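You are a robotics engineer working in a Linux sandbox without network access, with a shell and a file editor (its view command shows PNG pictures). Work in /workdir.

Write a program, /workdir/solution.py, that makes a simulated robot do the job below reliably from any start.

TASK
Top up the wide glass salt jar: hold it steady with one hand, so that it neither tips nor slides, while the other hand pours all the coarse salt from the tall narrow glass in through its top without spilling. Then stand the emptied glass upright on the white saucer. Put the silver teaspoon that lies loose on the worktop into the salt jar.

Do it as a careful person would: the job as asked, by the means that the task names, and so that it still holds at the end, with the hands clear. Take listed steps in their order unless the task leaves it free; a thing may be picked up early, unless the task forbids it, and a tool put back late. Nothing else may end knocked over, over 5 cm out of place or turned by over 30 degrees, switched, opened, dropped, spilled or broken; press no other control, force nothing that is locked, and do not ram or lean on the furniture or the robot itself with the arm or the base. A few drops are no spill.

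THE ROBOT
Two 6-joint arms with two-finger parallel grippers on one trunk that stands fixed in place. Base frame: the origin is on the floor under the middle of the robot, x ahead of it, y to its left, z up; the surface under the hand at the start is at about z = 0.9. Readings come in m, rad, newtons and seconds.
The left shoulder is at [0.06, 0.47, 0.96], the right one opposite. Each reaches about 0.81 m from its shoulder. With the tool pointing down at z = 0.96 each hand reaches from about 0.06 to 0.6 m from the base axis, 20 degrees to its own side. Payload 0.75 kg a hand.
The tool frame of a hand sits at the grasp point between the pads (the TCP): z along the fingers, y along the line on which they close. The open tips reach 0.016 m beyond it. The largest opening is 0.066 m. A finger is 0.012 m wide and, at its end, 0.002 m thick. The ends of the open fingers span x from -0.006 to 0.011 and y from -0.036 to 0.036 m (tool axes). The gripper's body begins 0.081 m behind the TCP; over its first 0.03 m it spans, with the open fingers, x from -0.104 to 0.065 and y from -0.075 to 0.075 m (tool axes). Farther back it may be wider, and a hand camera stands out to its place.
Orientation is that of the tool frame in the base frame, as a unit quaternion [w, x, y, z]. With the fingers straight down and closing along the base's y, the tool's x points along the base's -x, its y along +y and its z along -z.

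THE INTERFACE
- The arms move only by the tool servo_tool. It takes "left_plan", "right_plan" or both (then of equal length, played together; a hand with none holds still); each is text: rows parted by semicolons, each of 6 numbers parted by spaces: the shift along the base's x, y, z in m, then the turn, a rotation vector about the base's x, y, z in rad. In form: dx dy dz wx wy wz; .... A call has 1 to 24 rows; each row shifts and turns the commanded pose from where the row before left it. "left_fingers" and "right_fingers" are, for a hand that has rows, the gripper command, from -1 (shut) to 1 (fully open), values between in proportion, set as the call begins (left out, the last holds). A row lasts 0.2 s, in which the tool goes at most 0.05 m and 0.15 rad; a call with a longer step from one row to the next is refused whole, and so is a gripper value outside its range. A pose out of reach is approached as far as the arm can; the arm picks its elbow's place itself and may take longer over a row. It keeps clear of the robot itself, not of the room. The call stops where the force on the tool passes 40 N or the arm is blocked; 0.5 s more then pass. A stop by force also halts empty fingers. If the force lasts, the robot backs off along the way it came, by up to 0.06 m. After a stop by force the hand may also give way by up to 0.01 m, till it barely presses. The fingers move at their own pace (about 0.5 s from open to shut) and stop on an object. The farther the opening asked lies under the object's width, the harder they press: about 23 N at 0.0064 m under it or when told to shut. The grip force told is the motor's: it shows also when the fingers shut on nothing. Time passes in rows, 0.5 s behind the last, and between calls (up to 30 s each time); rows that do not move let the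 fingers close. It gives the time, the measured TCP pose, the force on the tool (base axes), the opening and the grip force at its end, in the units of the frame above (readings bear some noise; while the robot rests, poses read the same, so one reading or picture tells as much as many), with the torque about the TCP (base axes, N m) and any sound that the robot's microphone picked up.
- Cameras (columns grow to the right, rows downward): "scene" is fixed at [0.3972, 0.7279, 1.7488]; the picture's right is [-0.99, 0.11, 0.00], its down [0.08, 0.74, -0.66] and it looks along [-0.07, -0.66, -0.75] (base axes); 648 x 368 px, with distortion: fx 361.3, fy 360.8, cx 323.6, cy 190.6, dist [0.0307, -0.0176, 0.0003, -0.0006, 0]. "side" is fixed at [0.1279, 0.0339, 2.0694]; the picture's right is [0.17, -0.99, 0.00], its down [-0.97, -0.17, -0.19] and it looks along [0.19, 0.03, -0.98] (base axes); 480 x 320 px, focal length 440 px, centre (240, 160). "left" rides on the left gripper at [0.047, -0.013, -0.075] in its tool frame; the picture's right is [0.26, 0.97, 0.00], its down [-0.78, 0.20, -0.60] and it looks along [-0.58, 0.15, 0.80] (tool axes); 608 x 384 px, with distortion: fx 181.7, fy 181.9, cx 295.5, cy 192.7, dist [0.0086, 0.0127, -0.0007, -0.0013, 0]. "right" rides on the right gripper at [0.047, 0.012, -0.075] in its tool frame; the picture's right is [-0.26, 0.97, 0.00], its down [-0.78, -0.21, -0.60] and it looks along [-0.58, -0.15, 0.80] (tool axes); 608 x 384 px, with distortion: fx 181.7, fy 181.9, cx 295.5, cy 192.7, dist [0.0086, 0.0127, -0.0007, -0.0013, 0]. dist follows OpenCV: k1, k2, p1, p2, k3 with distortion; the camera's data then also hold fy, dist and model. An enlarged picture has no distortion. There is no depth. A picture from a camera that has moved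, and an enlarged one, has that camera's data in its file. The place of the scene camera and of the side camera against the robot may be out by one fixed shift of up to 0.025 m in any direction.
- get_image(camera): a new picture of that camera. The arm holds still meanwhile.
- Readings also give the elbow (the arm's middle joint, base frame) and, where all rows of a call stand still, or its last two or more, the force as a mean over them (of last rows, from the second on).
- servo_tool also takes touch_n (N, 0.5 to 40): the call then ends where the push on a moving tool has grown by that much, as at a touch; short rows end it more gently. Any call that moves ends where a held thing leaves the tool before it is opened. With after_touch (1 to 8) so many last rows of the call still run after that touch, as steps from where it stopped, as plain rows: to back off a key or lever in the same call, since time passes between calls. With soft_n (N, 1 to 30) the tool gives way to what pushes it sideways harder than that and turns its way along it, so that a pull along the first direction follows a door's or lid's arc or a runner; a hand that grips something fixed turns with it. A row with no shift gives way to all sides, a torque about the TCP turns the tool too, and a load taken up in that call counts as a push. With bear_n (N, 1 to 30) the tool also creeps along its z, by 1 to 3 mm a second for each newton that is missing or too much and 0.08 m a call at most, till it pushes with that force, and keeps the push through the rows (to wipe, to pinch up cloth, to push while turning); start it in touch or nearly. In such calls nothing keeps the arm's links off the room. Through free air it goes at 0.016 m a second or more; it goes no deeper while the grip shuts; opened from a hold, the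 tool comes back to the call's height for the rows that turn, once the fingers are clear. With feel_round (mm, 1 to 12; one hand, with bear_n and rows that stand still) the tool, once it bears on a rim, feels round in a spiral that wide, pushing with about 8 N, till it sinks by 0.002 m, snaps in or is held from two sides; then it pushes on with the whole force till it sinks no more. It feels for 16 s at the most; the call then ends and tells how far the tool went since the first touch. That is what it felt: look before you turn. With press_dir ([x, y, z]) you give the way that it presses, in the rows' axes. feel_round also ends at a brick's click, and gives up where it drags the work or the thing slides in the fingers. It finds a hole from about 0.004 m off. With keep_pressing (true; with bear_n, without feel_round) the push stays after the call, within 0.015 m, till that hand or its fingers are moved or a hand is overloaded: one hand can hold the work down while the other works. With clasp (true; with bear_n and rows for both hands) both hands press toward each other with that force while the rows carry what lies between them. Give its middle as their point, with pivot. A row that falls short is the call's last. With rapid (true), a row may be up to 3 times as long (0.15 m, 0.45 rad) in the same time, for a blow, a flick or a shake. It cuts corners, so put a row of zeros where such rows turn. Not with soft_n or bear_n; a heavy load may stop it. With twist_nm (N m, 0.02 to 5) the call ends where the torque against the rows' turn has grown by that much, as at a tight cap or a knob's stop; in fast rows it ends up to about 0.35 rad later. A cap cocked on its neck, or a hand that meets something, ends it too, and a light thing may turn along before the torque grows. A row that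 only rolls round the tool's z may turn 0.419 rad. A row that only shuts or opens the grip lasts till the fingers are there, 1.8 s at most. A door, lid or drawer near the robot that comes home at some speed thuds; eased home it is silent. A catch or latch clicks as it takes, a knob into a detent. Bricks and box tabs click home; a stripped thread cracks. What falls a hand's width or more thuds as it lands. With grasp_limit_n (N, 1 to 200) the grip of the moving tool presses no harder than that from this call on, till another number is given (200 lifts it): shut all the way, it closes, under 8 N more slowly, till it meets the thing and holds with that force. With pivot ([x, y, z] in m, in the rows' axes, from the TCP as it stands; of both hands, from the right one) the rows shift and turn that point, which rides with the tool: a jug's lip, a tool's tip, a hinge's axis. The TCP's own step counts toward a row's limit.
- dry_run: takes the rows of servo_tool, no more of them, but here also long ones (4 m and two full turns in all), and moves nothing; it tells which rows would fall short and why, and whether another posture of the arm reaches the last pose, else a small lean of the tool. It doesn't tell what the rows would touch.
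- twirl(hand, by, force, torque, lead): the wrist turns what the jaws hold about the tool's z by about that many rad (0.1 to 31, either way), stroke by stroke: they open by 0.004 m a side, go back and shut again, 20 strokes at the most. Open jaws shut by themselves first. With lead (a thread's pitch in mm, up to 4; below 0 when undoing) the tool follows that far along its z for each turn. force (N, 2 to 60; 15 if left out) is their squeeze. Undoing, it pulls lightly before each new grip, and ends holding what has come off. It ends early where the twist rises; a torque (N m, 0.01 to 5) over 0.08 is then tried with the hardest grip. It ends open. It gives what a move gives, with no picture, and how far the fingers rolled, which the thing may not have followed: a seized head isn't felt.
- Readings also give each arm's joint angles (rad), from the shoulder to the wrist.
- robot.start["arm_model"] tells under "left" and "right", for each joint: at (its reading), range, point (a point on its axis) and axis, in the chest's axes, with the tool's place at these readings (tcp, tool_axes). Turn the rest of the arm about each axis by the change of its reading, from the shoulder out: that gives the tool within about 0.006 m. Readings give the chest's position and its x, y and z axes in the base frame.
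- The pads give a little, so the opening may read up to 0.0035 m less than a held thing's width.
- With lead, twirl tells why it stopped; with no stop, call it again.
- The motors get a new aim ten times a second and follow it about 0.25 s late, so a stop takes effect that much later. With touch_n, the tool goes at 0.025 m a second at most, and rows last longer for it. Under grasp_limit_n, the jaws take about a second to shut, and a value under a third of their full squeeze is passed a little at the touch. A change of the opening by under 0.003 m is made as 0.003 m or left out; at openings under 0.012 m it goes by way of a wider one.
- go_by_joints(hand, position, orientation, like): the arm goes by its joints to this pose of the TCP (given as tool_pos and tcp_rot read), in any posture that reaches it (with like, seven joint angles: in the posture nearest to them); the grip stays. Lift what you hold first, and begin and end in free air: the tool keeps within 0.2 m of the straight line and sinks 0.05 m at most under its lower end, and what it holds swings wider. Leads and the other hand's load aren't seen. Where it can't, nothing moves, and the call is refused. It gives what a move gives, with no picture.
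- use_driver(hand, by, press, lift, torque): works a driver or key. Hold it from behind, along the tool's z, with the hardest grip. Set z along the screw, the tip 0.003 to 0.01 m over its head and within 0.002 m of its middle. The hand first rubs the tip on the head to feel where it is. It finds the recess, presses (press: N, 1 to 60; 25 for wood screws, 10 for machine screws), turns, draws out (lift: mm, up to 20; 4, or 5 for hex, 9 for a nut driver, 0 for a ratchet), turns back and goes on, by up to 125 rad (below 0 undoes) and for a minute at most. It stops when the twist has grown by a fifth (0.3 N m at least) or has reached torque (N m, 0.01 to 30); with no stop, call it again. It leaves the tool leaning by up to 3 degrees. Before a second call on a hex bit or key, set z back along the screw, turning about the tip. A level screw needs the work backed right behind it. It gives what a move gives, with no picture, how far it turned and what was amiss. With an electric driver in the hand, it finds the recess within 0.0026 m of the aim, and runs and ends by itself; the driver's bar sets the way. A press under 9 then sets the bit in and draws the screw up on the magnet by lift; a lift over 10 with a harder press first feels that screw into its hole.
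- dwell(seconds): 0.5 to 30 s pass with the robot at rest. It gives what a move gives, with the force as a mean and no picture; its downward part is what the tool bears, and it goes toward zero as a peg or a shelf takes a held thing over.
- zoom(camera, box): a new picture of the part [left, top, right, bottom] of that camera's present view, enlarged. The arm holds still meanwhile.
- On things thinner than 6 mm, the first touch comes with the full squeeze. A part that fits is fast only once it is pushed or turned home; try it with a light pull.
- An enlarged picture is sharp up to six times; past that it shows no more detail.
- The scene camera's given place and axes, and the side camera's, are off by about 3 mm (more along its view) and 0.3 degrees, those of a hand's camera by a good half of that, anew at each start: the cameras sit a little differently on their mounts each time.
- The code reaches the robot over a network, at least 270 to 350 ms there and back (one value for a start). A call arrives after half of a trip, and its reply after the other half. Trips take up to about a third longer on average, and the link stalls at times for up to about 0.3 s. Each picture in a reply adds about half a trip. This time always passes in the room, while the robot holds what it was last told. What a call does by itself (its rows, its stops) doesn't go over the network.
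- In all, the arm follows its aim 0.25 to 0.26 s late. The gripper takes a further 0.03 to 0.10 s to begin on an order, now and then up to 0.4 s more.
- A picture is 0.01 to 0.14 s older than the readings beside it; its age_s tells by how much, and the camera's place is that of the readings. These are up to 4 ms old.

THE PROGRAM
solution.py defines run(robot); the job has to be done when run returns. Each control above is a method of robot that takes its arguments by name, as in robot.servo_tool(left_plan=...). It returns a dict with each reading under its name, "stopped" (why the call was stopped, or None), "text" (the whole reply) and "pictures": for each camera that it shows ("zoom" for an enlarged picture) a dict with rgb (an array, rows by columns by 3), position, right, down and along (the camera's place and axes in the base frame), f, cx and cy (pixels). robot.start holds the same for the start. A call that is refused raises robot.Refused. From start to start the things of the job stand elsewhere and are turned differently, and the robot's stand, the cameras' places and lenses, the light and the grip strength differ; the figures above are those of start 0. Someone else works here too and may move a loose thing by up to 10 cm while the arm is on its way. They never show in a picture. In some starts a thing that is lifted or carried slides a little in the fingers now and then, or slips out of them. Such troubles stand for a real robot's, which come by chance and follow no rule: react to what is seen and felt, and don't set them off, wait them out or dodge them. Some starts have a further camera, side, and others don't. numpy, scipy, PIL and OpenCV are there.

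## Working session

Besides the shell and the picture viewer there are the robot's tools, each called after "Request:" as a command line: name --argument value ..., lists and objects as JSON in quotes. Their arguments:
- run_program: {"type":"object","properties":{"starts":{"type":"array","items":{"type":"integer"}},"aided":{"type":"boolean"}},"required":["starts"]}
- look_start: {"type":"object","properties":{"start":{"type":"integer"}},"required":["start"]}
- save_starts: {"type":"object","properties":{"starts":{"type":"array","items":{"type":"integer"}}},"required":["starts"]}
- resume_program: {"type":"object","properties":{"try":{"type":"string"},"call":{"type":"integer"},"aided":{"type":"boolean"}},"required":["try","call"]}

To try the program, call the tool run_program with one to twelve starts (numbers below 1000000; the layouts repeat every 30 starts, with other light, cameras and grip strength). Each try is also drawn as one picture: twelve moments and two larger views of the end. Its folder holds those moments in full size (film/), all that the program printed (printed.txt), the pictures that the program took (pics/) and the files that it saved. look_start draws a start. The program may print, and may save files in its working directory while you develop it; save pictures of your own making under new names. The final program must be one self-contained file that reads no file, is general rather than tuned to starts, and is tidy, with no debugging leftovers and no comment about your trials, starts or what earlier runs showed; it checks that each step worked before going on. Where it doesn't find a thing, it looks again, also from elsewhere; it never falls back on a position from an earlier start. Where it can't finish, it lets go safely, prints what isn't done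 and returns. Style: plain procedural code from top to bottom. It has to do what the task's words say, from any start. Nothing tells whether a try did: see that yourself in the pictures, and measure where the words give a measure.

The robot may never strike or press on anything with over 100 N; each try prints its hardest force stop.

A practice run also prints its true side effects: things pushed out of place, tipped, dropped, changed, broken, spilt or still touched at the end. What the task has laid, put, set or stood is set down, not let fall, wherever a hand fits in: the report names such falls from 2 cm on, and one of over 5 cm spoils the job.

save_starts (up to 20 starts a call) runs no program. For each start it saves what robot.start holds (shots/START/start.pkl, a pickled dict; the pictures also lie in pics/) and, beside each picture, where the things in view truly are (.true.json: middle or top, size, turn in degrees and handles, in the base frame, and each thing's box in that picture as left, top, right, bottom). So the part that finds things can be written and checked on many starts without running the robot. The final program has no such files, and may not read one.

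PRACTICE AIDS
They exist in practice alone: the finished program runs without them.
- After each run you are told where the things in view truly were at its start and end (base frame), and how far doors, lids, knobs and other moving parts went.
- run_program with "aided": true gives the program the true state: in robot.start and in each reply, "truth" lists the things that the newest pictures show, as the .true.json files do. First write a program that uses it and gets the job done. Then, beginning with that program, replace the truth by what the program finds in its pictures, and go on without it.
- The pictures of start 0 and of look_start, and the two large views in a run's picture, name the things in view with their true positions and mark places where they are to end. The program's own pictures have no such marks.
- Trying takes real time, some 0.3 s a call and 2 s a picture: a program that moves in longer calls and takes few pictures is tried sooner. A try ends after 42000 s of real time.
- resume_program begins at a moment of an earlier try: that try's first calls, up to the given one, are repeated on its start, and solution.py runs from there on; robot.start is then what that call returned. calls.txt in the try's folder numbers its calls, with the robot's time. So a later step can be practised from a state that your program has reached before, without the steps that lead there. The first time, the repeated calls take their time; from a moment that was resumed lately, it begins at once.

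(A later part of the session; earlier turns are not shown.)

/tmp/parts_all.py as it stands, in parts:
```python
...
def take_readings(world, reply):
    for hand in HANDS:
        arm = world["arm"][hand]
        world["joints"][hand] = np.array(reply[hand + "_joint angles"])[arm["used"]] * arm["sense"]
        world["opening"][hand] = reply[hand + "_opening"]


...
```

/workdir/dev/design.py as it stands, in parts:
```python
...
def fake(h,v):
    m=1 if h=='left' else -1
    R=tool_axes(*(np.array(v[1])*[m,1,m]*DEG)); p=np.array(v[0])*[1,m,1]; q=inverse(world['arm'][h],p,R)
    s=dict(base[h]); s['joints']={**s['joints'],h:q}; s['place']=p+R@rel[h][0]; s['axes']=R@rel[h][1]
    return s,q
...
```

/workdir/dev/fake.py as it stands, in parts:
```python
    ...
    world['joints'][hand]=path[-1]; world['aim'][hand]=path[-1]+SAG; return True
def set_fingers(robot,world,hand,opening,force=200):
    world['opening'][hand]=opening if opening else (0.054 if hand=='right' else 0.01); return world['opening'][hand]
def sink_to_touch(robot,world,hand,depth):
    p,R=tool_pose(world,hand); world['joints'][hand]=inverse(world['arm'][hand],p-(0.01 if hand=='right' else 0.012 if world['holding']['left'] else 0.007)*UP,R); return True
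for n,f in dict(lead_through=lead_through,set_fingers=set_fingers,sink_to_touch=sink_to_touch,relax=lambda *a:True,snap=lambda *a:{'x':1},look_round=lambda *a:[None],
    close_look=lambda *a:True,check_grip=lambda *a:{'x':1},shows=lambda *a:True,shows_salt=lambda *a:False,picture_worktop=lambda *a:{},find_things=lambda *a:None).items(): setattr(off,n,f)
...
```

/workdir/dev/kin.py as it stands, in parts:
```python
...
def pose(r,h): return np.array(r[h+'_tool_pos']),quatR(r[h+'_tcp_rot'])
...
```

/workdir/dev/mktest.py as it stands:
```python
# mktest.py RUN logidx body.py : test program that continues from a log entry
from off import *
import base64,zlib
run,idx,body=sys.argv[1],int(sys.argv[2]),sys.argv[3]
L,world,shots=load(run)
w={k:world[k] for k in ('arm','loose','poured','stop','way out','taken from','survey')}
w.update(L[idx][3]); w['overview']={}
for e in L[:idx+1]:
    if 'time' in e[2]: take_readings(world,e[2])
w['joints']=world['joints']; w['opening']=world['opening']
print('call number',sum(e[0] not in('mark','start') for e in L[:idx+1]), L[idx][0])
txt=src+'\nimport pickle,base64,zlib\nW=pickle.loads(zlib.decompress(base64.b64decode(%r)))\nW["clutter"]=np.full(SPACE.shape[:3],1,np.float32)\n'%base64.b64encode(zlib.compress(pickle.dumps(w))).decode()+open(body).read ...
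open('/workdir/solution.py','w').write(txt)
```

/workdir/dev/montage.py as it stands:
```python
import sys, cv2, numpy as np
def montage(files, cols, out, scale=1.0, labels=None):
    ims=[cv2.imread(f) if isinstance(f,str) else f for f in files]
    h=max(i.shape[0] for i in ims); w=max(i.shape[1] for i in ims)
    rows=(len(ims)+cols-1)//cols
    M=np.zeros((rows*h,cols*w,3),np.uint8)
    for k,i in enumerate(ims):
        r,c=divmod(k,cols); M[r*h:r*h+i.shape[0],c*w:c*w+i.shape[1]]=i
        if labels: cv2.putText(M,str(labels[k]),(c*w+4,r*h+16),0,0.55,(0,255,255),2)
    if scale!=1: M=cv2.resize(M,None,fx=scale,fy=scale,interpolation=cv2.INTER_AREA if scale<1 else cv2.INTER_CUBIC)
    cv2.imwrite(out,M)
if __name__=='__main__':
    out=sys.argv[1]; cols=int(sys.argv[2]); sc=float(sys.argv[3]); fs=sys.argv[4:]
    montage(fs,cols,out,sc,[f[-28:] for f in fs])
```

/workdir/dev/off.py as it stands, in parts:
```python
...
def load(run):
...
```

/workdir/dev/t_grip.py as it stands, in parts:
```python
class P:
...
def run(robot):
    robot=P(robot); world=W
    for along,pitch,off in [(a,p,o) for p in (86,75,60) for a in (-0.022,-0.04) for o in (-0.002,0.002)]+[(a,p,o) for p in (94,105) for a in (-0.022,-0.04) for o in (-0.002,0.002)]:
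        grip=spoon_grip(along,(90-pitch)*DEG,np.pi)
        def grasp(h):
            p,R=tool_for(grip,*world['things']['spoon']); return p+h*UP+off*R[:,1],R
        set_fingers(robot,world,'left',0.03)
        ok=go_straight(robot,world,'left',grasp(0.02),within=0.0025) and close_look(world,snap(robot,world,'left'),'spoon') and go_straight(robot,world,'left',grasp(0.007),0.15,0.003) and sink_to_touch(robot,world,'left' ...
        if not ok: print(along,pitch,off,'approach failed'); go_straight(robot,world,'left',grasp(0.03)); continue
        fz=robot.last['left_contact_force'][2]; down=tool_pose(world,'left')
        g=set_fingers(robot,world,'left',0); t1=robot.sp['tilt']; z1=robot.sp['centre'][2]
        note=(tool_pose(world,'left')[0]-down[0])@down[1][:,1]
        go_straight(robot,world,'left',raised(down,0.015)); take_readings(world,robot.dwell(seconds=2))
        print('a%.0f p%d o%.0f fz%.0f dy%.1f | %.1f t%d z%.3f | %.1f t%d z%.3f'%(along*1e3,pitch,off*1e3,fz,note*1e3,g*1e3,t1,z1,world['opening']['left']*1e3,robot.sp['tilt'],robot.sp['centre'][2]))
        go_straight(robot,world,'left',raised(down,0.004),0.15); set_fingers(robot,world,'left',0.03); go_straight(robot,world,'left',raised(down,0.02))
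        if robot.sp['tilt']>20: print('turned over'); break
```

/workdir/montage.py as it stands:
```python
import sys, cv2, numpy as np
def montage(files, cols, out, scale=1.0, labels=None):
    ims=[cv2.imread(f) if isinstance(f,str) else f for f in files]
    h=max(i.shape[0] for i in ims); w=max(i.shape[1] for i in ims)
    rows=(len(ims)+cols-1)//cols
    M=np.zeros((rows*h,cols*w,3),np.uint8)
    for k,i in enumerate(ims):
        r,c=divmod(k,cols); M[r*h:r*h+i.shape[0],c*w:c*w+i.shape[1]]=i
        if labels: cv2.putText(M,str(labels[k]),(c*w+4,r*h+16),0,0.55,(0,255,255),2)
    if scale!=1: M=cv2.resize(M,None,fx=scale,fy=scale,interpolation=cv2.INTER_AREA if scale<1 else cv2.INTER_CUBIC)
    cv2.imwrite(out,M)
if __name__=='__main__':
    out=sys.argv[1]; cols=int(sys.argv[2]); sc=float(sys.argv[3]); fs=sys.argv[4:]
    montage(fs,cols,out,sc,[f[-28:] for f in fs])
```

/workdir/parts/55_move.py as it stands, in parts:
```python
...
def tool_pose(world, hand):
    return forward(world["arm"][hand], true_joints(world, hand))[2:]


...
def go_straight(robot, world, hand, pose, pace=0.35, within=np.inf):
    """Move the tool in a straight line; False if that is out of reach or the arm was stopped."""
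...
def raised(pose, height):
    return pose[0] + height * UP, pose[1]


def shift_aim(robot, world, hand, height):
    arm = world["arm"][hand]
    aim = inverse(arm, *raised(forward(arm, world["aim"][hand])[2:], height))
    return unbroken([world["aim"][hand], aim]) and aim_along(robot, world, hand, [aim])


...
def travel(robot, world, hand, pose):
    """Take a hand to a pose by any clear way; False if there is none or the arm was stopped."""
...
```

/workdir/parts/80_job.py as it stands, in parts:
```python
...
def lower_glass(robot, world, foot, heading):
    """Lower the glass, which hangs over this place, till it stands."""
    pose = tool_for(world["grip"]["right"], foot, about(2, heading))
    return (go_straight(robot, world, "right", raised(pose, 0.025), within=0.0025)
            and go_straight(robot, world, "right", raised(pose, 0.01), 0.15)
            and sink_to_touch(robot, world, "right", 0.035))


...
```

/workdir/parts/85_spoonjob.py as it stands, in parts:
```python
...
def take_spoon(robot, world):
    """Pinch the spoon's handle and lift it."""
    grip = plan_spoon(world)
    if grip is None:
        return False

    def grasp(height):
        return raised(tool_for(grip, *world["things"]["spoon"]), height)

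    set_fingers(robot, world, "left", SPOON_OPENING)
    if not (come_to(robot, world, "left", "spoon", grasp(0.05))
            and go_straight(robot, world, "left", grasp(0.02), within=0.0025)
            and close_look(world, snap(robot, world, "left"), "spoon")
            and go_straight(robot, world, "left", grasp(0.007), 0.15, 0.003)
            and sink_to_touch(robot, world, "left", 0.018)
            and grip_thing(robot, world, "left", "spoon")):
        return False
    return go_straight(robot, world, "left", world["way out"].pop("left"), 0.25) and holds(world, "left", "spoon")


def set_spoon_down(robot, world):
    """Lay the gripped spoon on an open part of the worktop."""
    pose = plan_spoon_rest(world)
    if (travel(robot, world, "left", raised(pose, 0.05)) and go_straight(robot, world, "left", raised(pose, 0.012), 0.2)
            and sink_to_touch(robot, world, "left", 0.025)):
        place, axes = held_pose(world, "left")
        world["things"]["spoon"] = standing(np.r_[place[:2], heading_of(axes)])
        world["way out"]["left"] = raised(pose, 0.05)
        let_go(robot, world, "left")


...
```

```bash
cd /workdir/dev; python3 - <<'EOF'
from off import *
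np.set_printoptions(precision=0)
for run,rng in (('015_start19',range(190,300)),('015_start0',range(100,260,6))):
    L,world,shots=load(run); last=None
    for i in rng:
        n,k,r,s=L[i]
        if 'time' in r: take_readings(world,r)
        if last is None or (s['sag']['left']!=last).any() or i in(221,224): print(i,n,s['sag']['left']*1e3,'lead',(s['aim']['left']-world['joints']['left'])*1e3 if n!='x' else '')
        last=s['sag']['left']
L,world,shots=load('015_start19'); print(L[220][2]['text'][:420]); print(L[224][2]['text'][:330])
EOF
```

```text
190 mark [ -5. -17. -13.  14.   0.  -3.] lead [1054.  817. -997. -330.  457. 1076.]
195 mark [ -0.  -9. -13.   3.   4.  -7.] lead [ -3. -23.  -2.   6.  -1. -10.]
203 get_image [ -0.  -5. -18.   6.   9.  -4.] lead [ 5.  9. -7.  3.  4. -1.]
207 servo_tool [ -0.  -4. -17.   6.   7.  -4.] lead [ 3.  8. -4.  5. -2. -2.]
219 mark [ -0.  -8. -11.  11.   9. -10.] lead [ -6. -22. -22.  14.  14. -13.]
221 mark [ -0.  -8. -11.  11.   9. -10.] lead [0. 0. 0. 0. 0. 0.]
224 servo_tool [ -0.  -8. -11.  11.   9. -10.] lead [0. 0. 0. 2. 1. 0.]
227 get_image [-1. -8.  7.  4. -9. -8.] lead [ -4. -22.  18.   7.  -4. -11.]
239 mark [ -9. -20.  18.  23. -25.  14.] lead [ -6.  -6.  30.  20. -43.  17.]
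247 servo_tool [ -9. -26.  18.  17. -25.  11.] lead [ -6. -44.  31.  16. -39.   7.]
252 servo_tool [ -9. -26.   9.  17. -25.  11.] lead [ -6.  -9.   9.  27. -31.   3.]
254 servo_tool [ -9.  -9.   9.  17. -25.  11.] lead [-10.  12.  -2.  22. -25.   7.]
255 servo_tool [ -9.  -2.   9.  17. -25.  11.] lead [-10.   6.  12.  22. -35.   8.]
273 mark [ -9. -20.  18.  17. -25.  15.] lead [-12.  -6.  26.  24. -37.  12.]
276 mark [  4. -20.  18.  -2. -14.   1.] lead [  7.  -7.  13.   1. -19.  -2.]
283 servo_tool [  3. -20.  18.  -2. -14. -12.] lead [ -0.  -9.   0. -10. -15.  13.]
284 servo_tool [  3. -23. -11. -13. -10.  16.] lead [  2. -32.  -6.   0.  -4.   3.]
286 servo_tool [  3.  -7.  -8. -10. -10.  12.] lead [  5.   7.   3. -19. -11.  16.]
289 servo_tool [  3. -24.  18.  -7. -15.  -0.] lead [ -8. -17.  30.  16. -19.  13.]
290 mark [-11. -24.  18.  19. -24.  10.] lead [ -8. -17.  30.  16. -19.  13.]
297 mark [ 14.  14.  18. -15. -25.  17.] lead [ 11.   0.  33. -12. -32.  14.]
100 mark [  7. -11.   5. -20.  -0.  14.] lead [  870.   999.  -763.  -984.   367. -1318.]
106 get_image [  7. -14.  -2. -20.   1.  18.] lead [  845.  1038.  -734.  -993.   314. -1275.]
148 mark [  6. -25.   8. -18.  -2.  17.] lead [  53.  -54. -109.   -3.  118.  -80.]
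154 zoom [ -5. -21.  -3.  11.  -1.   4.] lead [ 204. -232. -305.  629.  173. 2416.]
208 mark [ -3. -18.   0.   7.  -9.  -1.] lead [ 340.  444. -243.  298.  -39.  912.]
214 servo_tool [ -3. -18.  -8.   7. -10.  -1.] lead [ -4. -31.   5.  14. -13.   1.]
220 servo_tool [ -3. -18.  -3.   7. -10.  -1.] lead [ -3. -10.  13.   7. -18.  -5.]
238 get_image [  6. -27.  18. -19. -25.  20.] lead [ -693.  -271.    75.  -528.  -265. -4169.]
244 servo_tool [  6. -26.   3. -21. -14.  19.] lead [  0.  -4.   8. -23. -10.  19.]
250 mark [ -2. -19.  -6.   8.   3.   1.] lead [ 343. -208. -266.  365.  623. 2999.]
time: 321.9
left_tool_pos: [0.4782, 0.0389, 1.1058]
left_tcp_rot: [0.463, 0.408, 0.787, -0.006]
left_contact_force: [6.3, -8.9, 6.0]
left_ft_torque: [0.36, 0.15, 0.26]
left_opening: 0.0
left_finger_force: 23.9
left_joint angles: [0.913, 0.307, 0.0, 1.292, -0.55, 0.703, 0.223]
left_elbow: [0.15, 0.353, 1.2279]
right_tool_pos: [0.0682, -0.2152, 1.0733]
right_tcp_rot: [0.167, -0.682, 0.694, 0.158]
right_contact_force: [
time: 323.6
left_tool_pos: [0.4781, 0.0389, 1.1057]
left_tcp_rot: [0.463, 0.408, 0.787, -0.006]
left_contact_force: [-2.5, 2.6, -2.0]
left_mean force: [-0.06, -0.35, -0.09]
left_ft_torque: [-0.04, -0.03, -0.04]
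left_opening: 0.024
left_finger_force: 0.1
left_joint angles: [0.913, 0.307, 0.0, 1.292, -0.548, 0.702, 0.223]
left_elb
```

```bash
cd /workdir && python3 - <<'EOF'
p='parts/55_move.py'; s=open(p).read()
old=s[s.index('def sink_to_touch'):s.index('def set_fingers')]
new='''def sink_to_touch(robot, world, hand, level, step=0.002):
    """Sink in small steps till the hand stalls, then ease off; False if it meets nothing at about this level.

    Higher up it has to stall for longer, as the joints' friction alone can hold it for a while.
    """
    heights = [tool_pose(world, hand)[0][2]]
    while len(heights) < 30 and heights[-1] > level - 0.02 and shift_aim(robot, world, hand, -step):
        heights.append(tool_pose(world, hand)[0][2])
        patience = 2 if heights[-1] < level + 0.003 else 4
        if len(heights) > patience and heights[-1 - patience] - heights[-1] < 0.25 * step * patience:
            return shift_aim(robot, world, hand, (patience - 0.3) * step)
    return False


def touch_down(robot, world, hand, pose, gap):
    """Bring a hand to rest a little above a pose, and from there down till it touches."""
    return (go_straight(robot, world, hand, raised(pose, gap), 0.15)
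            and sink_to_touch(robot, world, hand, pose[0][2]))


'''
new=new[:new.index('def touch_down')]
new=new.replace('''def sink_to_touch(robot, world, hand, level, step=0.002):
    """Sink in small steps till the hand stalls, then ease off; False if it meets nothing at about this level.
''','''def sink_to_touch(robot, world, hand, pose, gap, step=0.002):
    """Sink toward a pose, the last `gap` in small steps, till the hand stalls, then ease off; False if it doesn't.
''').replace('''    heights = [tool_pose(world, hand)[0][2]]
''','''    if not go_straight(robot, world, hand, raised(pose, gap), 0.15):
        return False
    level, heights = pose[0][2], [tool_pose(world, hand)[0][2]]
''').replace("Higher up it has","Above the pose it has")
open(p,'w').write(s.replace(old,new))
p='parts/80_job.py'; s=open(p).read()
s=s.replace('''            and go_straight(robot, world, "right", raised(pose, 0.01), 0.15)
            and sink_to_touch(robot, world, "right", 0.035))''','''            and sink_to_touch(robot, world, "right", pose, 0.01))''')
open(p,'w').write(s)
p='parts/85_spoonjob.py'; s=open(p).read()
s=s.replace('''            and go_straight(robot, world, "left", grasp(0.007), 0.15, 0.003)
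            and sink_to_touch(robot, world, "left", 0.018)
''','''            and sink_to_touch(robot, world, "left", grasp(0), 0.007)
''').replace('''    if (travel(robot, world, "left", raised(pose, 0.05)) and go_straight(robot, world, "left", raised(pose, 0.012), 0.2)
            and sink_to_touch(robot, world, "left", 0.025)):
''','''    if travel(robot, world, "left", raised(pose, 0.05)) and sink_to_touch(robot, world, "left", pose, 0.012):
''')
open(p,'w').write(s)
s=open('dev/t_grip.py').read()
s=s.replace(" and go_straight(robot,world,'left',grasp(0.007),0.15,0.003) and sink_to_touch(robot,world,'left',0.018)"," and sink_to_touch(robot,world,'left',grasp(0),0.007)")
s=s.replace("+[(a,p,o) for p in (94,105) for a in (-0.022,-0.04) for o in (-0.002,0.002)]","*2").replace("fz%.0f dy","fz%.0f dz%.1f dy").replace("fz,note*1e3","fz,(down[0][2]-grasp(0)[0][2])*1e3,note*1e3")
open('dev/t_grip.py','w').write(s)
s=open('dev/fake.py').read()
a=s.index('def sink_to_touch'); b=s.index('for n,f in dict(')
s=s[:a]+"def sink_to_touch(robot,world,hand,pose,gap):\n    return off.go_straight(robot,world,hand,pose)\n"+s[b:]
open('dev/fake.py','w').write(s)
EOF
cd dev; python3 mktest.py 015_start19 247 t_grip.py; grep -c . /tmp/f3.txt; grep "BAD\|!" /tmp/f3.txt | cut -c1-260
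```

```text
call number 146 servo_tool
116
38 8 spoon [0.41 0.42] OK  rows 681 gap 4 lay_spoon tilt 4 thL 0.71 thR 1.29 | g5 h15 p24 way[0, -1, 13, 14] sp a-18 p135 in38 set_spoon_down! lay_spoon_in! sp a-38 p60 in3
109 19 jar [ 0.6  -0.12] BAD rows 266 gap 31  tilt 0 thL 0.82 thR 0.82 | plan_grasp! take_glass! plan_grasp! take_glass! plan_grasp! take_glass! plan_grasp! take_glass! plan_grasp! take_glass! plan_grasp! take_glass! plan_grasp! take_glass!
```

Request:
resume_program --try "015_start19" --call 146 --aided true

```text
start 19: the program ran to its end; ended at 944 s after 427 calls; force stops 0; side effects: none; picture: runs/018_start19/film.png
truly, at the start (base frame, m): salt jar middle [0.534, -0.089, 0.959], turned 86.0 degrees; beer glass middle [0.547, -0.208, 0.963], turned 1.0 degrees; saucer middle [0.355, -0.179, 0.907], turned -2.0 degrees; long teaspoon middle [0.323, 0.219, 0.904], turned 106.0 degrees; dishwasher start button middle [0.288, -0.409, 0.783], slid to -0.0 (shut 0.0, open 0.002); washer extra rinse button middle [0.25, 0.462, 0.776], slid to -0.0 (shut 0.0, open 0.002); washer temperature button middle [0.25, 0.496, 0.776], slid to -0.0 (shut 0.0, open 0.002); washer spin speed button middle [0.25, 0.428, 0.776], slid to -0.0 (shut 0.0, open 0.002); washer programme dial middle [0.242, 0.59, 0.793], turned to 0.0 degrees (shut 0.0, open 270.0); washer start button middle [0.25, 0.333, 0.776], slid to -0.0 (shut 0.0, open 0.002); dishwasher delay button middle [0.288, -0.274, 0.783], slid to -0.0 (shut 0.0, open 0.002)
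truly, at the end (base frame, m): salt jar middle [0.535, -0.089, 0.959], turned 87.0 degrees; beer glass middle [0.358, -0.185, 0.969], turned 98.0 degrees; saucer middle [0.355, -0.179, 0.907], turned -2.0 degrees; long teaspoon middle [0.357, 0.139, 0.904], turned 2.0 degrees; dishwasher power button middle [0.288, 0.063, 0.783], slid to -0.0 (shut 0.0, open 0.002); dishwasher eco button middle [0.288, 0.019, 0.783], slid to -0.0 (shut 0.0, open 0.002); dishwasher auto button middle [0.288, -0.013, 0.783], slid to -0.0 (shut 0.0, open 0.002); dishwasher intensive button middle [0.288, -0.045, 0.783], slid to -0.0 (shut 0.0, open 0.002); dishwasher quick button middle [0.288, -0.077, 0.783], slid to -0.0 (shut 0.0, open 0.002); dishwasher delay button middle [0.288, -0.274, 0.783], slid to -0.0 (shut 0.0, open 0.002); dishwasher half load button middle [0.288, -0.311, 0.783], slid to -0.0 (shut 0.0, open 0.002); dishwasher start button middle [0.288, -0.409, 0.783], slid to -0.0 (shut 0.0, open 0.002); bottle drawer middle [0.406, 0.191, 0.519], slid to 0.0 (shut 0.0, open 0.4)
truly, parts that move: dishwasher start button slides from 0 (shut) to 2 (open) mm: -0 at the start, -0 to -0 on the way, -0 at the end; washer extra rinse button slides from 0 (shut) to 2 (open) mm: -0 at the start, -0 to -0 on the way, -0 at the end; washer temperature button slides from 0 (shut) to 2 (open) mm: -0 at the start, -0 to -0 on the way, -0 at the end; washer spin speed button slides from 0 (shut) to 2 (open) mm: -0 at the start, -0 to -0 on the way, -0 at the end; washer programme dial turns from 0 (shut) to 270 (open) degrees: 0 at the start, 0 to 0 on the way, 0 at the end; washer start button slides from 0 (shut) to 2 (open) mm: -0 at the start, -0 to -0 on the way, -0 at the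 end; dishwasher delay button slides from 0 (shut) to 2 (open) mm: -0 at the start, -0 to -0 on the way, -0 at the end; dishwasher eco button slides from 0 (shut) to 2 (open) mm: -0 at the start, -0 to -0 on the way, -0 at the end
a-22 p86 o-2 fz6 dz-1.7 dy-0.1 | 7.9 t0 z0.904 | 7.7 t0 z0.923
a-22 p86 o2 fz-4 dz-1.8 dy0.3 | 7.7 t0 z0.904 | 7.7 t1 z0.921
a-40 p86 o-2 fz-6 dz-1.3 dy-0.6 | 9.9 t0 z0.905 | 9.9 t0 z0.922
a-40 p86 o2 fz-2 dz-1.7 dy0.0 | 9.7 t0 z0.904 | 9.7 t0 z0.922
a-22 p75 o-2 fz-0 dz-1.9 dy0.0 | 7.7 t0 z0.904 | 7.7 t1 z0.925
a-22 p75 o2 fz-3 dz-1.7 dy-0.3 | 8.1 t0 z0.904 | 8.1 t10 z0.917
a-40 p75 o-2 fz3 dz-1.7 dy-0.6 | 9.9 t0 z0.904 | 9.9 t0 z0.921
a-40 p75 o2 fz-4 dz-0.6 dy0.1 | 9.9 t0 z0.904 | 9.9 t1 z0.923
a-22 p60 o-2 fz-7 dz6.9 dy-0.7 | 0.0 t0 z0.904 | 0.0 t0 z0.904
a-22 p60 o2 fz7 dz-2.6 dy0.5 | 8.4 t0 z0.904 | 8.4 t1 z0.917
a-40 p60 o-2 fz-1 dz1.5 dy0.0 | 0.0 t0 z0.904 | 0.0 t0 z0.904
a-40 p60 o2 fz6 dz-2.2 dy0.6 | 10.3 t0 z0.904 | 10.3 t1 z0.918
a-22 p86 o-2 fz-1 dz0.8 dy-0.7 | 7.7 t0 z0.904 | 7.7 t1 z0.919
a-22 p86 o2 fz-1 dz-1.2 dy0.0 | 7.7 t0 z0.904 | 7.7 t1 z0.921
a-40 p86 o-2 fz10 dz-1.5 dy-0.5 | 9.9 t0 z0.904 | 9.9 t1 z0.922
a-40 p86 o2 fz-4 dz0.1 dy-0.4 | 9.7 t0 z0.904 | 9.7 t1 z0.919
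a-22 p75 o-2 fz0 dz1.0 dy0.0 | 7.7 t0 z0.904 | 7.7 t1 z0.921
a-22 p75 o2 fz-1 dz1.2 dy-0.6 | 7.7 t0 z0.904 | 7.7 t1 z0.922
a-40 p75 o-2 fz5 dz-1.8 dy-0.5 | 10.1 t0 z0.904 | 10.1 t1 z0.922
a-40 p75 o2 fz-3 dz2.8 dy0.8 | 0.0 t0 z0.904 | 0.0 t0 z0.904
a-22 p60 o-2 fz9 dz-2.1 dy-0.6 | 8.4 t5 z0.905 | 8.1 t10 z0.916
a-22 p60 o2 fz8 dz-2.2 dy-0.1 | 8.4 t0 z0.904 | 8.4 t1 z0.921
a-40 p60 o-2 fz7 dz-2.2 dy-0.6 | 10.6 t0 z0.904 | 10.3 t1 z0.917
a-40 p60 o2 fz-2 dz2.8 dy-0.2 | 0.0 t0 z0.904 | 0.0 t0 z0.904
```

```bash
cd /workdir; ls; wc -l parts/*; cat build.sh; cat parts/10_head* parts/55_move*
```

```text
build.sh
dev
dump.py
montage.py
parts
pics
runs
shots
solution.py
start0
v
   16 parts/10_head.py
   80 parts/20_kin.py
   75 parts/30_cam.py
  119 parts/40_cal.py
  144 parts/50_room.py
  179 parts/55_move.py
  159 parts/60_plan.py
   73 parts/65_spoon.py
  136 parts/70_see.py
  122 parts/75_survey.py
  236 parts/80_job.py
  159 parts/85_spoonjob.py
 1498 total
#!/bin/bash
cd /workdir
if [ "$1" = final ]; then cat parts/*.py > solution.py; else cat parts/*.py dev/wrap.py > solution.py; fi
python3 -c "import solution" && wc -l solution.py; rm -rf __pycache__
"""Top up the salt jar, stand the emptied glass on the saucer, put the teaspoon into the jar.

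Lengths are in metres and angles in radians, in the robot's base frame.  A pose is a pair
(position, axes).  The dict `world` holds all that the program has found out so far.
"""
import cv2
import numpy as np
from scipy import ndimage
from scipy.spatial import cKDTree
from scipy.spatial.transform import Rotation

TOP = 0.9                                   # height of the worktop
HANDS = ("left", "right")
UP = np.array([0.0, 0.0, 1.0])
DEG = np.pi / 180



# ---------------------------------------------------------------- moving

FRICTION = np.array([0.003, 0.014, 0.011, 0.003, 0.005, 0.003])    # how far each joint trails its aim
SAG = np.array([0, -0.007, -0.007, 0, 0, 0])                       # and how far its weight pulls it off


def take_readings(world, reply):
    for hand in HANDS:
        arm = world["arm"][hand]
        world["joints"][hand] = np.array(reply[hand + "_joint angles"])[arm["used"]] * arm["sense"]
        world["opening"][hand] = reply[hand + "_opening"]


def true_joints(world, hand):
    return world["joints"][hand] + world["calibration"][OFFSETS[hand]]


def tool_pose(world, hand):
    return forward(world["arm"][hand], true_joints(world, hand))[2:]


def steps_between(arm, joints):
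    """Shift and turn of the tool from each posture to the next."""
    _, _, tcp, axes = forward(arm, joints)
    return np.hstack([np.diff(tcp, axis=0), to_rotvec(axes[1:] @ np.swapaxes(axes[:-1], -1, -2))])


def rows_needed(steps):
    return np.maximum(np.linalg.norm(steps[:, :3], axis=1) / 0.045, np.linalg.norm(steps[:, 3:], axis=1) / 0.14)


def play_rows(robot, world, hand, rows, **options):
    """Send rows to the servo, in as many calls as it takes; False if one was cut short."""
    for part in np.array_split(rows, -(-len(rows) // 24)):
        plan = "; ".join(" ".join(f"{value:.6f}" for value in row) for row in part)
        reply = robot.servo_tool(**{hand + "_plan": plan}, **options)
        take_readings(world, reply)
        world["stop"] = reply["stopped"] or ""
        if world["stop"] or "out of reach" in reply["text"]:
            world["aim"][hand] = world["joints"][hand]
            return False
    return True


def aim_along(robot, world, hand, aims):
    """Take the joints' aim through these values; False if the arm was stopped."""
    steps = steps_between(world["arm"][hand], np.vstack([world["aim"][hand], aims]))
    parts = np.maximum(np.ceil(rows_needed(steps)), 1).astype(int)
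    world["aim"][hand] = aims[-1]
    return play_rows(robot, world, hand, np.repeat(steps / parts[:, None], parts, axis=0))


def lead_through(robot, world, hand, path, pace, boldness):
    """Move through postures, as they are read, leading each joint by a share of its friction."""
    length = np.maximum(rows_needed(steps_between(world["arm"][hand], path)), np.abs(np.diff(path, axis=0)).max(1) / 0.2)
    along = np.r_[0, np.cumsum(length + 1e-6)]
    count = int(np.ceil(along[-1] / pace)) + 2
    speeds = np.minimum(np.minimum(np.arange(count), np.arange(count)[::-1]) + 1, 3)
    marks = np.r_[0, np.cumsum(speeds)] * along[-1] / speeds.sum()
    path = np.array([np.interp(marks, along, joint) for joint in path.T]).T
    aims, lead, sag = [], world["aim"][hand] - path[0], world["sag"][hand]
    low, high = sag - boldness * FRICTION, sag + boldness * FRICTION
    for before, after in zip(path, path[1:]):
        lead = np.clip(lead + 6 * (after - before), np.minimum(lead, low), np.maximum(lead, high))
        aims.append(after + lead)
    if not aim_along(robot, world, hand, aims + aims[-1:]):
        return False
    led = (np.abs(lead - sag) > 0.99 * FRICTION) & (np.abs(path[-1] - path[0]) > 0.01)
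    learnt = aims[-1] - world["joints"][hand] - FRICTION * np.sign(lead - sag)
    world["sag"][hand] = np.where(led, np.clip(learnt, SAG - 0.025, SAG + 0.025), sag)
    return True


def unbroken(path):
    """Whether all postures of a path are in reach, with no flip of the wrist between them."""
    return np.abs(np.diff(path, axis=-2)).max((-1, -2)) < 1.1


def follow(robot, world, hand, path, pace=0.7, boldness=1.0):
    """Move through a list of true postures; False if that can't be done or the arm was stopped.

    A stretched arm that is stopped by force goes on more slowly, since friction alone can cause that.
    """
    path = np.vstack([true_joints(world, hand), path]) - world["calibration"][OFFSETS[hand]]
    for slowing in (1, 0.6, 0.4, 0.4):
        if unbroken(path) and lead_through(robot, world, hand, path, slowing * pace, boldness):
            return True
        now = world["joints"][hand]
        if not unbroken(path) or "force" not in world["stop"] or now[2] - world["arm"][hand]["bend"] > STRETCHED:
            break
        detours = np.linalg.norm(path[:-1] - now, axis=1) + np.linalg.norm(path[1:] - now, axis=1)
        path = np.vstack([now, path[1 + (detours - np.linalg.norm(np.diff(path, axis=0), axis=1)).argmin():]])
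    return False


def settle(robot, world, hand, pose, within):
    """Take out what is left between the tool and a pose close by."""
    for boldness in (0.4, 0.6, 0.8):
        if np.linalg.norm(tool_pose(world, hand)[0] - pose[0]) < within:
            break
        if not follow(robot, world, hand, inverse(world["arm"][hand], *pose), boldness=boldness):
            return False
    return True


def relax(robot, world, hand):
    """Take the lead off the joints, so that the arm rests where it is and does not creep."""
    return aim_along(robot, world, hand, [world["joints"][hand] + world["sag"][hand]])


def go_straight(robot, world, hand, pose, pace=0.35, within=np.inf):
    """Move the tool in a straight line; False if that is out of reach or the arm was stopped."""
    position, axes = tool_pose(world, hand)
    share = np.linspace(0, 1, 13)[1:, None]
    path = inverse(world["arm"][hand], position + share * (pose[0] - position),
                   from_rotvec(share * to_rotvec(pose[1] @ axes.T)) @ axes)
    return follow(robot, world, hand, path, pace) and settle(robot, world, hand, pose, within)


def raised(pose, height):
    return pose[0] + height * UP, pose[1]


def shift_aim(robot, world, hand, height):
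    arm = world["arm"][hand]
    aim = inverse(arm, *raised(forward(arm, world["aim"][hand])[2:], height))
    return unbroken([world["aim"][hand], aim]) and aim_along(robot, world, hand, [aim])


def sink_to_touch(robot, world, hand, pose, gap, step=0.002):
    """Sink toward a pose, the last `gap` in small steps, till the hand stalls, then ease off; False if it doesn't.

    Above the pose it has to stall for longer, as the joints' friction alone can hold it for a while.
    """
    if not go_straight(robot, world, hand, raised(pose, gap), 0.15):
        return False
    level, heights = pose[0][2], [tool_pose(world, hand)[0][2]]
    while len(heights) < 30 and heights[-1] > level - 0.02 and shift_aim(robot, world, hand, -step):
        heights.append(tool_pose(world, hand)[0][2])
        patience = 2 if heights[-1] < level + 0.003 else 4
        if len(heights) > patience and heights[-1 - patience] - heights[-1] < 0.25 * step * patience:
            return shift_aim(robot, world, hand, (patience - 0.3) * step)
    return False


def set_fingers(robot, world, hand, opening, force=200):
    options = {hand + "_fingers": float(np.clip(2 * opening / OPEN - 1, -1, 1)), "grasp_limit_n": force}
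    play_rows(robot, world, hand, np.zeros((1, 6)), **options)
    return world["opening"][hand]


def find_route(world, hand, start, goal, postures, spread):
    """A smooth and clear path between two settings, which `postures` turns into joint angles; or None."""
    share = np.linspace(0, 1, 26)[:, None]
    blend = np.hstack([(1 - share)**3, 3 * share * (1 - share)**2, 3 * share**2 * (1 - share), share**3])
    best = np.array([start, (2 * start + goal) / 3, (start + 2 * goal) / 3, goal])
    random, free = np.random.default_rng(0), np.linspace(0, 1, 60)[:, None, None] * np.array([0, 1, 1, 0])[:, None]
    for scales in ((1, 1), (2, 2, 2, 1), (3, 3, 3, 3, 2, 1)):
        for scale in scales + (0.6, 0.3, 0.15):
            curves = best + scale * spread * free * random.normal(size=(60, 4, len(start)))
            paths = postures(blend @ curves)
            cost = effort(world, hand, paths, world["opening"][hand], 0.02, load=world["load"][hand])
            steps = np.nan_to_num(np.linalg.norm(np.diff(paths, axis=1) * [1, 1, 1, 0.4, 0.4, 0.3], axis=-1), nan=1)
            total = (steps * (1 + cost[:, 1:] + cost[:, :-1])).sum(1) + 1e3 * (steps > 0.3).sum(1)
            best, path, worst = curves[total.argmin()], paths[total.argmin()], cost[total.argmin()]
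        if total.min() < 1e3 and worst.max() < max(6, 1.2 * worst[[0, -1]].max()):
            return path


def travel(robot, world, hand, pose):
    """Take a hand to a pose by any clear way; False if there is none or the arm was stopped."""
    joints = inverse(world["arm"][hand], *pose)
    if not np.isfinite(joints).all():
        return False
    path = find_route(world, hand, true_joints(world, hand), joints, lambda settings: settings,
                      np.array([0.3, 0.5, 0.5, 0.3, 0.5, 0.2]))
    return path is not None and follow(robot, world, hand, path)
```

```bash
cd /workdir; cat parts/85_spoonjob* parts/65_spoon*
```

```text
# ---------------------------------------------------------------- the spoon

def take_spoon(robot, world):
    """Pinch the spoon's handle and lift it."""
    grip = plan_spoon(world)
    if grip is None:
        return False

    def grasp(height):
        return raised(tool_for(grip, *world["things"]["spoon"]), height)

    set_fingers(robot, world, "left", SPOON_OPENING)
    if not (come_to(robot, world, "left", "spoon", grasp(0.05))
            and go_straight(robot, world, "left", grasp(0.02), within=0.0025)
            and close_look(world, snap(robot, world, "left"), "spoon")
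            and sink_to_touch(robot, world, "left", grasp(0), 0.007)
            and grip_thing(robot, world, "left", "spoon")):
        return False
    return go_straight(robot, world, "left", world["way out"].pop("left"), 0.25) and holds(world, "left", "spoon")


def set_spoon_down(robot, world):
    """Lay the gripped spoon on an open part of the worktop."""
    pose = plan_spoon_rest(world)
    if travel(robot, world, "left", raised(pose, 0.05)) and sink_to_touch(robot, world, "left", pose, 0.012):
        place, axes = held_pose(world, "left")
        world["things"]["spoon"] = standing(np.r_[place[:2], heading_of(axes)])
        world["way out"]["left"] = raised(pose, 0.05)
        let_go(robot, world, "left")


def lay_spoon_in(robot, world):
    """Take the spoon, anew if the first grip is awkward, and lay it on the salt in the jar."""
    if not (holds(world, "left", "spoon") or take_spoon(robot, world)):
        return False
    cost, over, inside = best_way_in(world, world["grip"]["left"])
    if cost > AWKWARD + 2:
        set_spoon_down(robot, world)
        return False
    if not (travel(robot, world, "left", over) and still_there(robot, world, "jar")
            and settle(robot, world, "left", over, 0.003)):
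        return False
    world["way out"]["left"] = over
    if not (go_straight(robot, world, "left", raised(inside, 0.03), 0.3, 0.004)
            and go_straight(robot, world, "left", inside, 0.12) and holds(world, "left", "spoon")):
        return False
    world["things"]["spoon"] = held_pose(world, "left")
    let_go(robot, world, "left")
    return True


def last_seen_in_jar(world):
    things = world["things"]
    return "spoon" in things and np.linalg.norm((things["spoon"][0] - things["jar"][0])[:2]) < JAR_RADIUS - JAR_WALL


def put_spoon(robot, world):
    """Put the spoon into the jar, and see that it has not landed beside it."""
    if not (last_seen_in_jar(world) or lay_spoon_in(robot, world)):
        return False
    go_to_viewpoint(robot, world, "left", WATCHING)
    look_round(robot, world, ["left"])
    go_to_viewpoint(robot, world, "left", PARKED)
    look_round(robot, world)
    return last_seen_in_jar(world)


# ---------------------------------------------------------------- the job

ATTEMPTS = 7


def draw_back(robot, world):
    """Draw away each hand that holds nothing or is in the jar."""
    for hand in HANDS:
        name = world["holding"][hand]
        if name and holds(world, hand, name):
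            if name == "spoon" and hand in world["way out"]:
                go_straight(robot, world, hand, world["way out"].pop(hand))
            continue
        if name and name not in world["things"]:
            place, axes = held_pose(world, hand)
            world["things"][name] = standing(np.r_[place[:2], heading_of(axes)])
            world["way out"].setdefault(hand, backed_off(tool_pose(world, hand), STAND_OFF))
        let_go(robot, world, hand)


def empty_hands(robot, world):
    """Let go of the jar, and set the glass or the spoon down on the worktop."""
    if world["holding"]["left"] == "jar":
        let_go(robot, world, "left")
    if holds(world, "right", "glass"):
        foot = world["taken from"]["glass"]
        heading = bring_glass_over(robot, world, foot)
        if heading is not None and lower_glass(robot, world, foot, heading):
            leave_glass(robot, world, foot, heading)
    if holds(world, "left", "spoon"):
        set_spoon_down(robot, world)


def recover(robot, world, thorough):
    """After a step went wrong: draw back and look again; if `thorough`, with empty hands and from elsewhere."""
    draw_back(robot, world)
    if world["holding"]["left"] == "jar" and not holds(world, "right", "glass"):
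        let_go(robot, world, "left")
    if world["things"]:
        look_round(robot, world, HANDS)
    if thorough:
        empty_hands(robot, world)
        if not any(world["holding"].values()):
            shots = tour(robot, world, LOOKOUTS)
            find_things(world, shots + sum(picture_worktop(robot, world).values(), []))


def new_world(start):
    world = {"arm": {hand: read_arm(start, hand) for hand in HANDS}, "joints": {}, "opening": {},
             "sag": dict.fromkeys(HANDS, SAG), "calibration": np.zeros(len(CALIBRATION_SPREAD)), "survey": {},
             "things": {}, "loose": {"jar", "glass", "saucer", "spoon"}, "clutter": clutter_distances(True),
             "holding": dict.fromkeys(HANDS), "load": dict.fromkeys(HANDS, NO_LOAD),
             "poured": False, "stop": "", "grip": {}, "way out": {}, "taken from": {}}
    take_readings(world, start)
    world["aim"] = dict(world["joints"])
    world["overview"] = {camera: make_shot(world, camera, picture)
                         for camera, picture in start["pictures"].items() if camera not in HANDS}
    return world


def carry_out(robot, world, step, needs):
    """Try a step till it has worked; False if it doesn't."""
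    for attempt in range(ATTEMPTS):
        try:
            if attempt and step is not survey:
                recover(robot, world, thorough=attempt % 3 == 0)
            if set(needs) <= set(world["things"]) | set(world["holding"].values()) and step(robot, world):
                return True
        except robot.Refused as refusal:
            print("A call was refused:", refusal)
    return False


def run(robot):
    world = new_world(robot.start)
    steps = [(survey, (), "find the jar, the glass, the saucer and the teaspoon"),
             (pour_salt, ("glass", "jar", "saucer"), "pour the salt into the jar"),
             (stand_glass, ("glass", "saucer"), "stand the glass on the saucer"),
             (put_spoon, ("spoon", "jar"), "put the teaspoon into the jar")]
    while steps and carry_out(robot, world, *steps[0][:2]):
        steps.pop(0)
    if steps:
        draw_back(robot, world)
        empty_hands(robot, world)
        for hand in HANDS:
            if not world["holding"][hand]:
                go_to_viewpoint(robot, world, hand, PARKED)
        print("Not done:", "; ".join(step[2] for step in steps))
    else:
        print("Done: the salt is in the jar, the glass on the saucer and the teaspoon in the jar.")


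# ---------------------------------------------------------------- planning the spoon's way

SPOON_OPENING = 0.03
AWKWARD = 20                                # a way into the jar that costs more calls for another grip
SALT_LEVEL = 0.02                           # the salt in the jar reaches at least this high
SPOON = np.array([[x, 0, 0.005, 0.006] for x in np.linspace(-0.062, 0.02, 9)]
                 + [[0.036, 0, 0.005, 0.011], [0.047, 0, 0.005, 0.014], [0.057, 0, 0.005, 0.011]])


def spoon_grip(along, lean, roll=0.0):
    """Pose of the spoon in the frame of a tool that pinches it `along` from its middle, with the tips on the worktop.

    The fingers lean toward the bowl, so that they reach lowest where the tapering handle is widest.
    """
    axes = tool_axes(0.0, np.pi / 2 - lean, roll)
    tips = np.array([[-0.006, 0, 0.016], [0.011, 0, 0.016]]) @ axes.T
    position = [along, 0, 0] - tips[tips[:, 2].argmin()]
    return -position @ axes, axes.T


def spoon_balls(grip):
    return np.c_[carry_points(grip, SPOON[:, :3]), SPOON[:, 3]]


def spoon_in_jar(jar, floor, heading, slope, twist):
    """Poses of the spoon with its bowl's tip on a level inside the jar, close to the wall."""
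    axes = about(2, heading) @ about(1, slope) @ about(0, twist)
    tip = jar + 0.04 * heading_vector(heading) + floor[:, None] * UP
    return tip - axes @ [SPOON_LENGTH / 2, 0, 0.004], axes


def best_way_in(world, grip):
    """The best way to lay the gripped spoon on the salt: its cost, and the tool's pose over the jar and in it."""
    floor, heading, slope, twist = combinations(SALT_LEVEL + np.array([0, 0.012, 0.03]), np.arange(24) * 15 * DEG,
                                                np.array([35, 45, 55, 65]) * DEG, np.arange(-2, 3) * 20 * DEG).T
    position, axes = tool_for(grip, *spoon_in_jar(world["things"]["jar"][0], floor, heading, slope, twist))
    line = position + np.linspace(0, JAR_HEIGHT + 0.025 - floor, 5)[..., None] * UP
    cost = effort(world, "left", inverse(world["arm"]["left"], line, axes), 0.02, load=spoon_balls(grip)).max(0)
    cost += 4 * (slope - 35 * DEG) + twist**2 + 200 * (floor - SALT_LEVEL)
    best = cost.argmin()
    return cost[best], (line[-1, best], axes[best]), (position[best], axes[best])


def spoon_approaches(world, grip, pose, margin=0.008):
    """Cost of the left hand's way down to a spoon that lies at each pose."""
    position, axes = tool_for(grip, *pose)
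    joints = inverse(world["arm"]["left"], position + np.array([0, 0.03, 0.06])[:, None, None] * UP, axes)
    return effort(world, "left", joints, SPOON_OPENING, margin, touching=["worktop"]).max(0)


def plan_spoon(world):
    """The best grip on the spoon, if possible one with which it can be laid into the jar; or None."""
    options = []
    for along, lean, roll in combinations([-0.04, -0.022, 0], np.array([4, 15, 30, 45]) * DEG, [0, np.pi]):
        grip = spoon_grip(along, lean, roll)
        cost = spoon_approaches(world, grip, world["things"]["spoon"])[0]
        if cost < 15:
            options.append((cost + lean**2 + 20 * along + min(best_way_in(world, grip)[0], AWKWARD), grip))
    return min(options, key=lambda option: option[0], default=(0, None))[1]


def plan_spoon_rest(world):
    """The tool pose that lays the gripped spoon down in the open, where it is easy to take again."""
    spots = standing(combinations(np.arange(0.34, 0.55, 0.04), np.arange(0, 0.41, 0.04), np.arange(12) * 30 * DEG))
    grip = world["grip"]["left"]
    position, axes = tool_for(grip, *spots)
    cost = spoon_approaches(world, grip, spots) + spoon_approaches(world, spoon_grip(-0.04, 15 * DEG), spots, 0.03)
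    cost += 5 * np.linalg.norm(position - tool_pose(world, "left")[0], axis=1)
    for name in set(TUBES) & set(world["things"]):
        cost += 1e3 * (np.linalg.norm(spots[0] - world["things"][name][0], axis=1) < TUBES[name][1] + 0.1)
    return position[cost.argmin()], axes[cost.argmin()]
```

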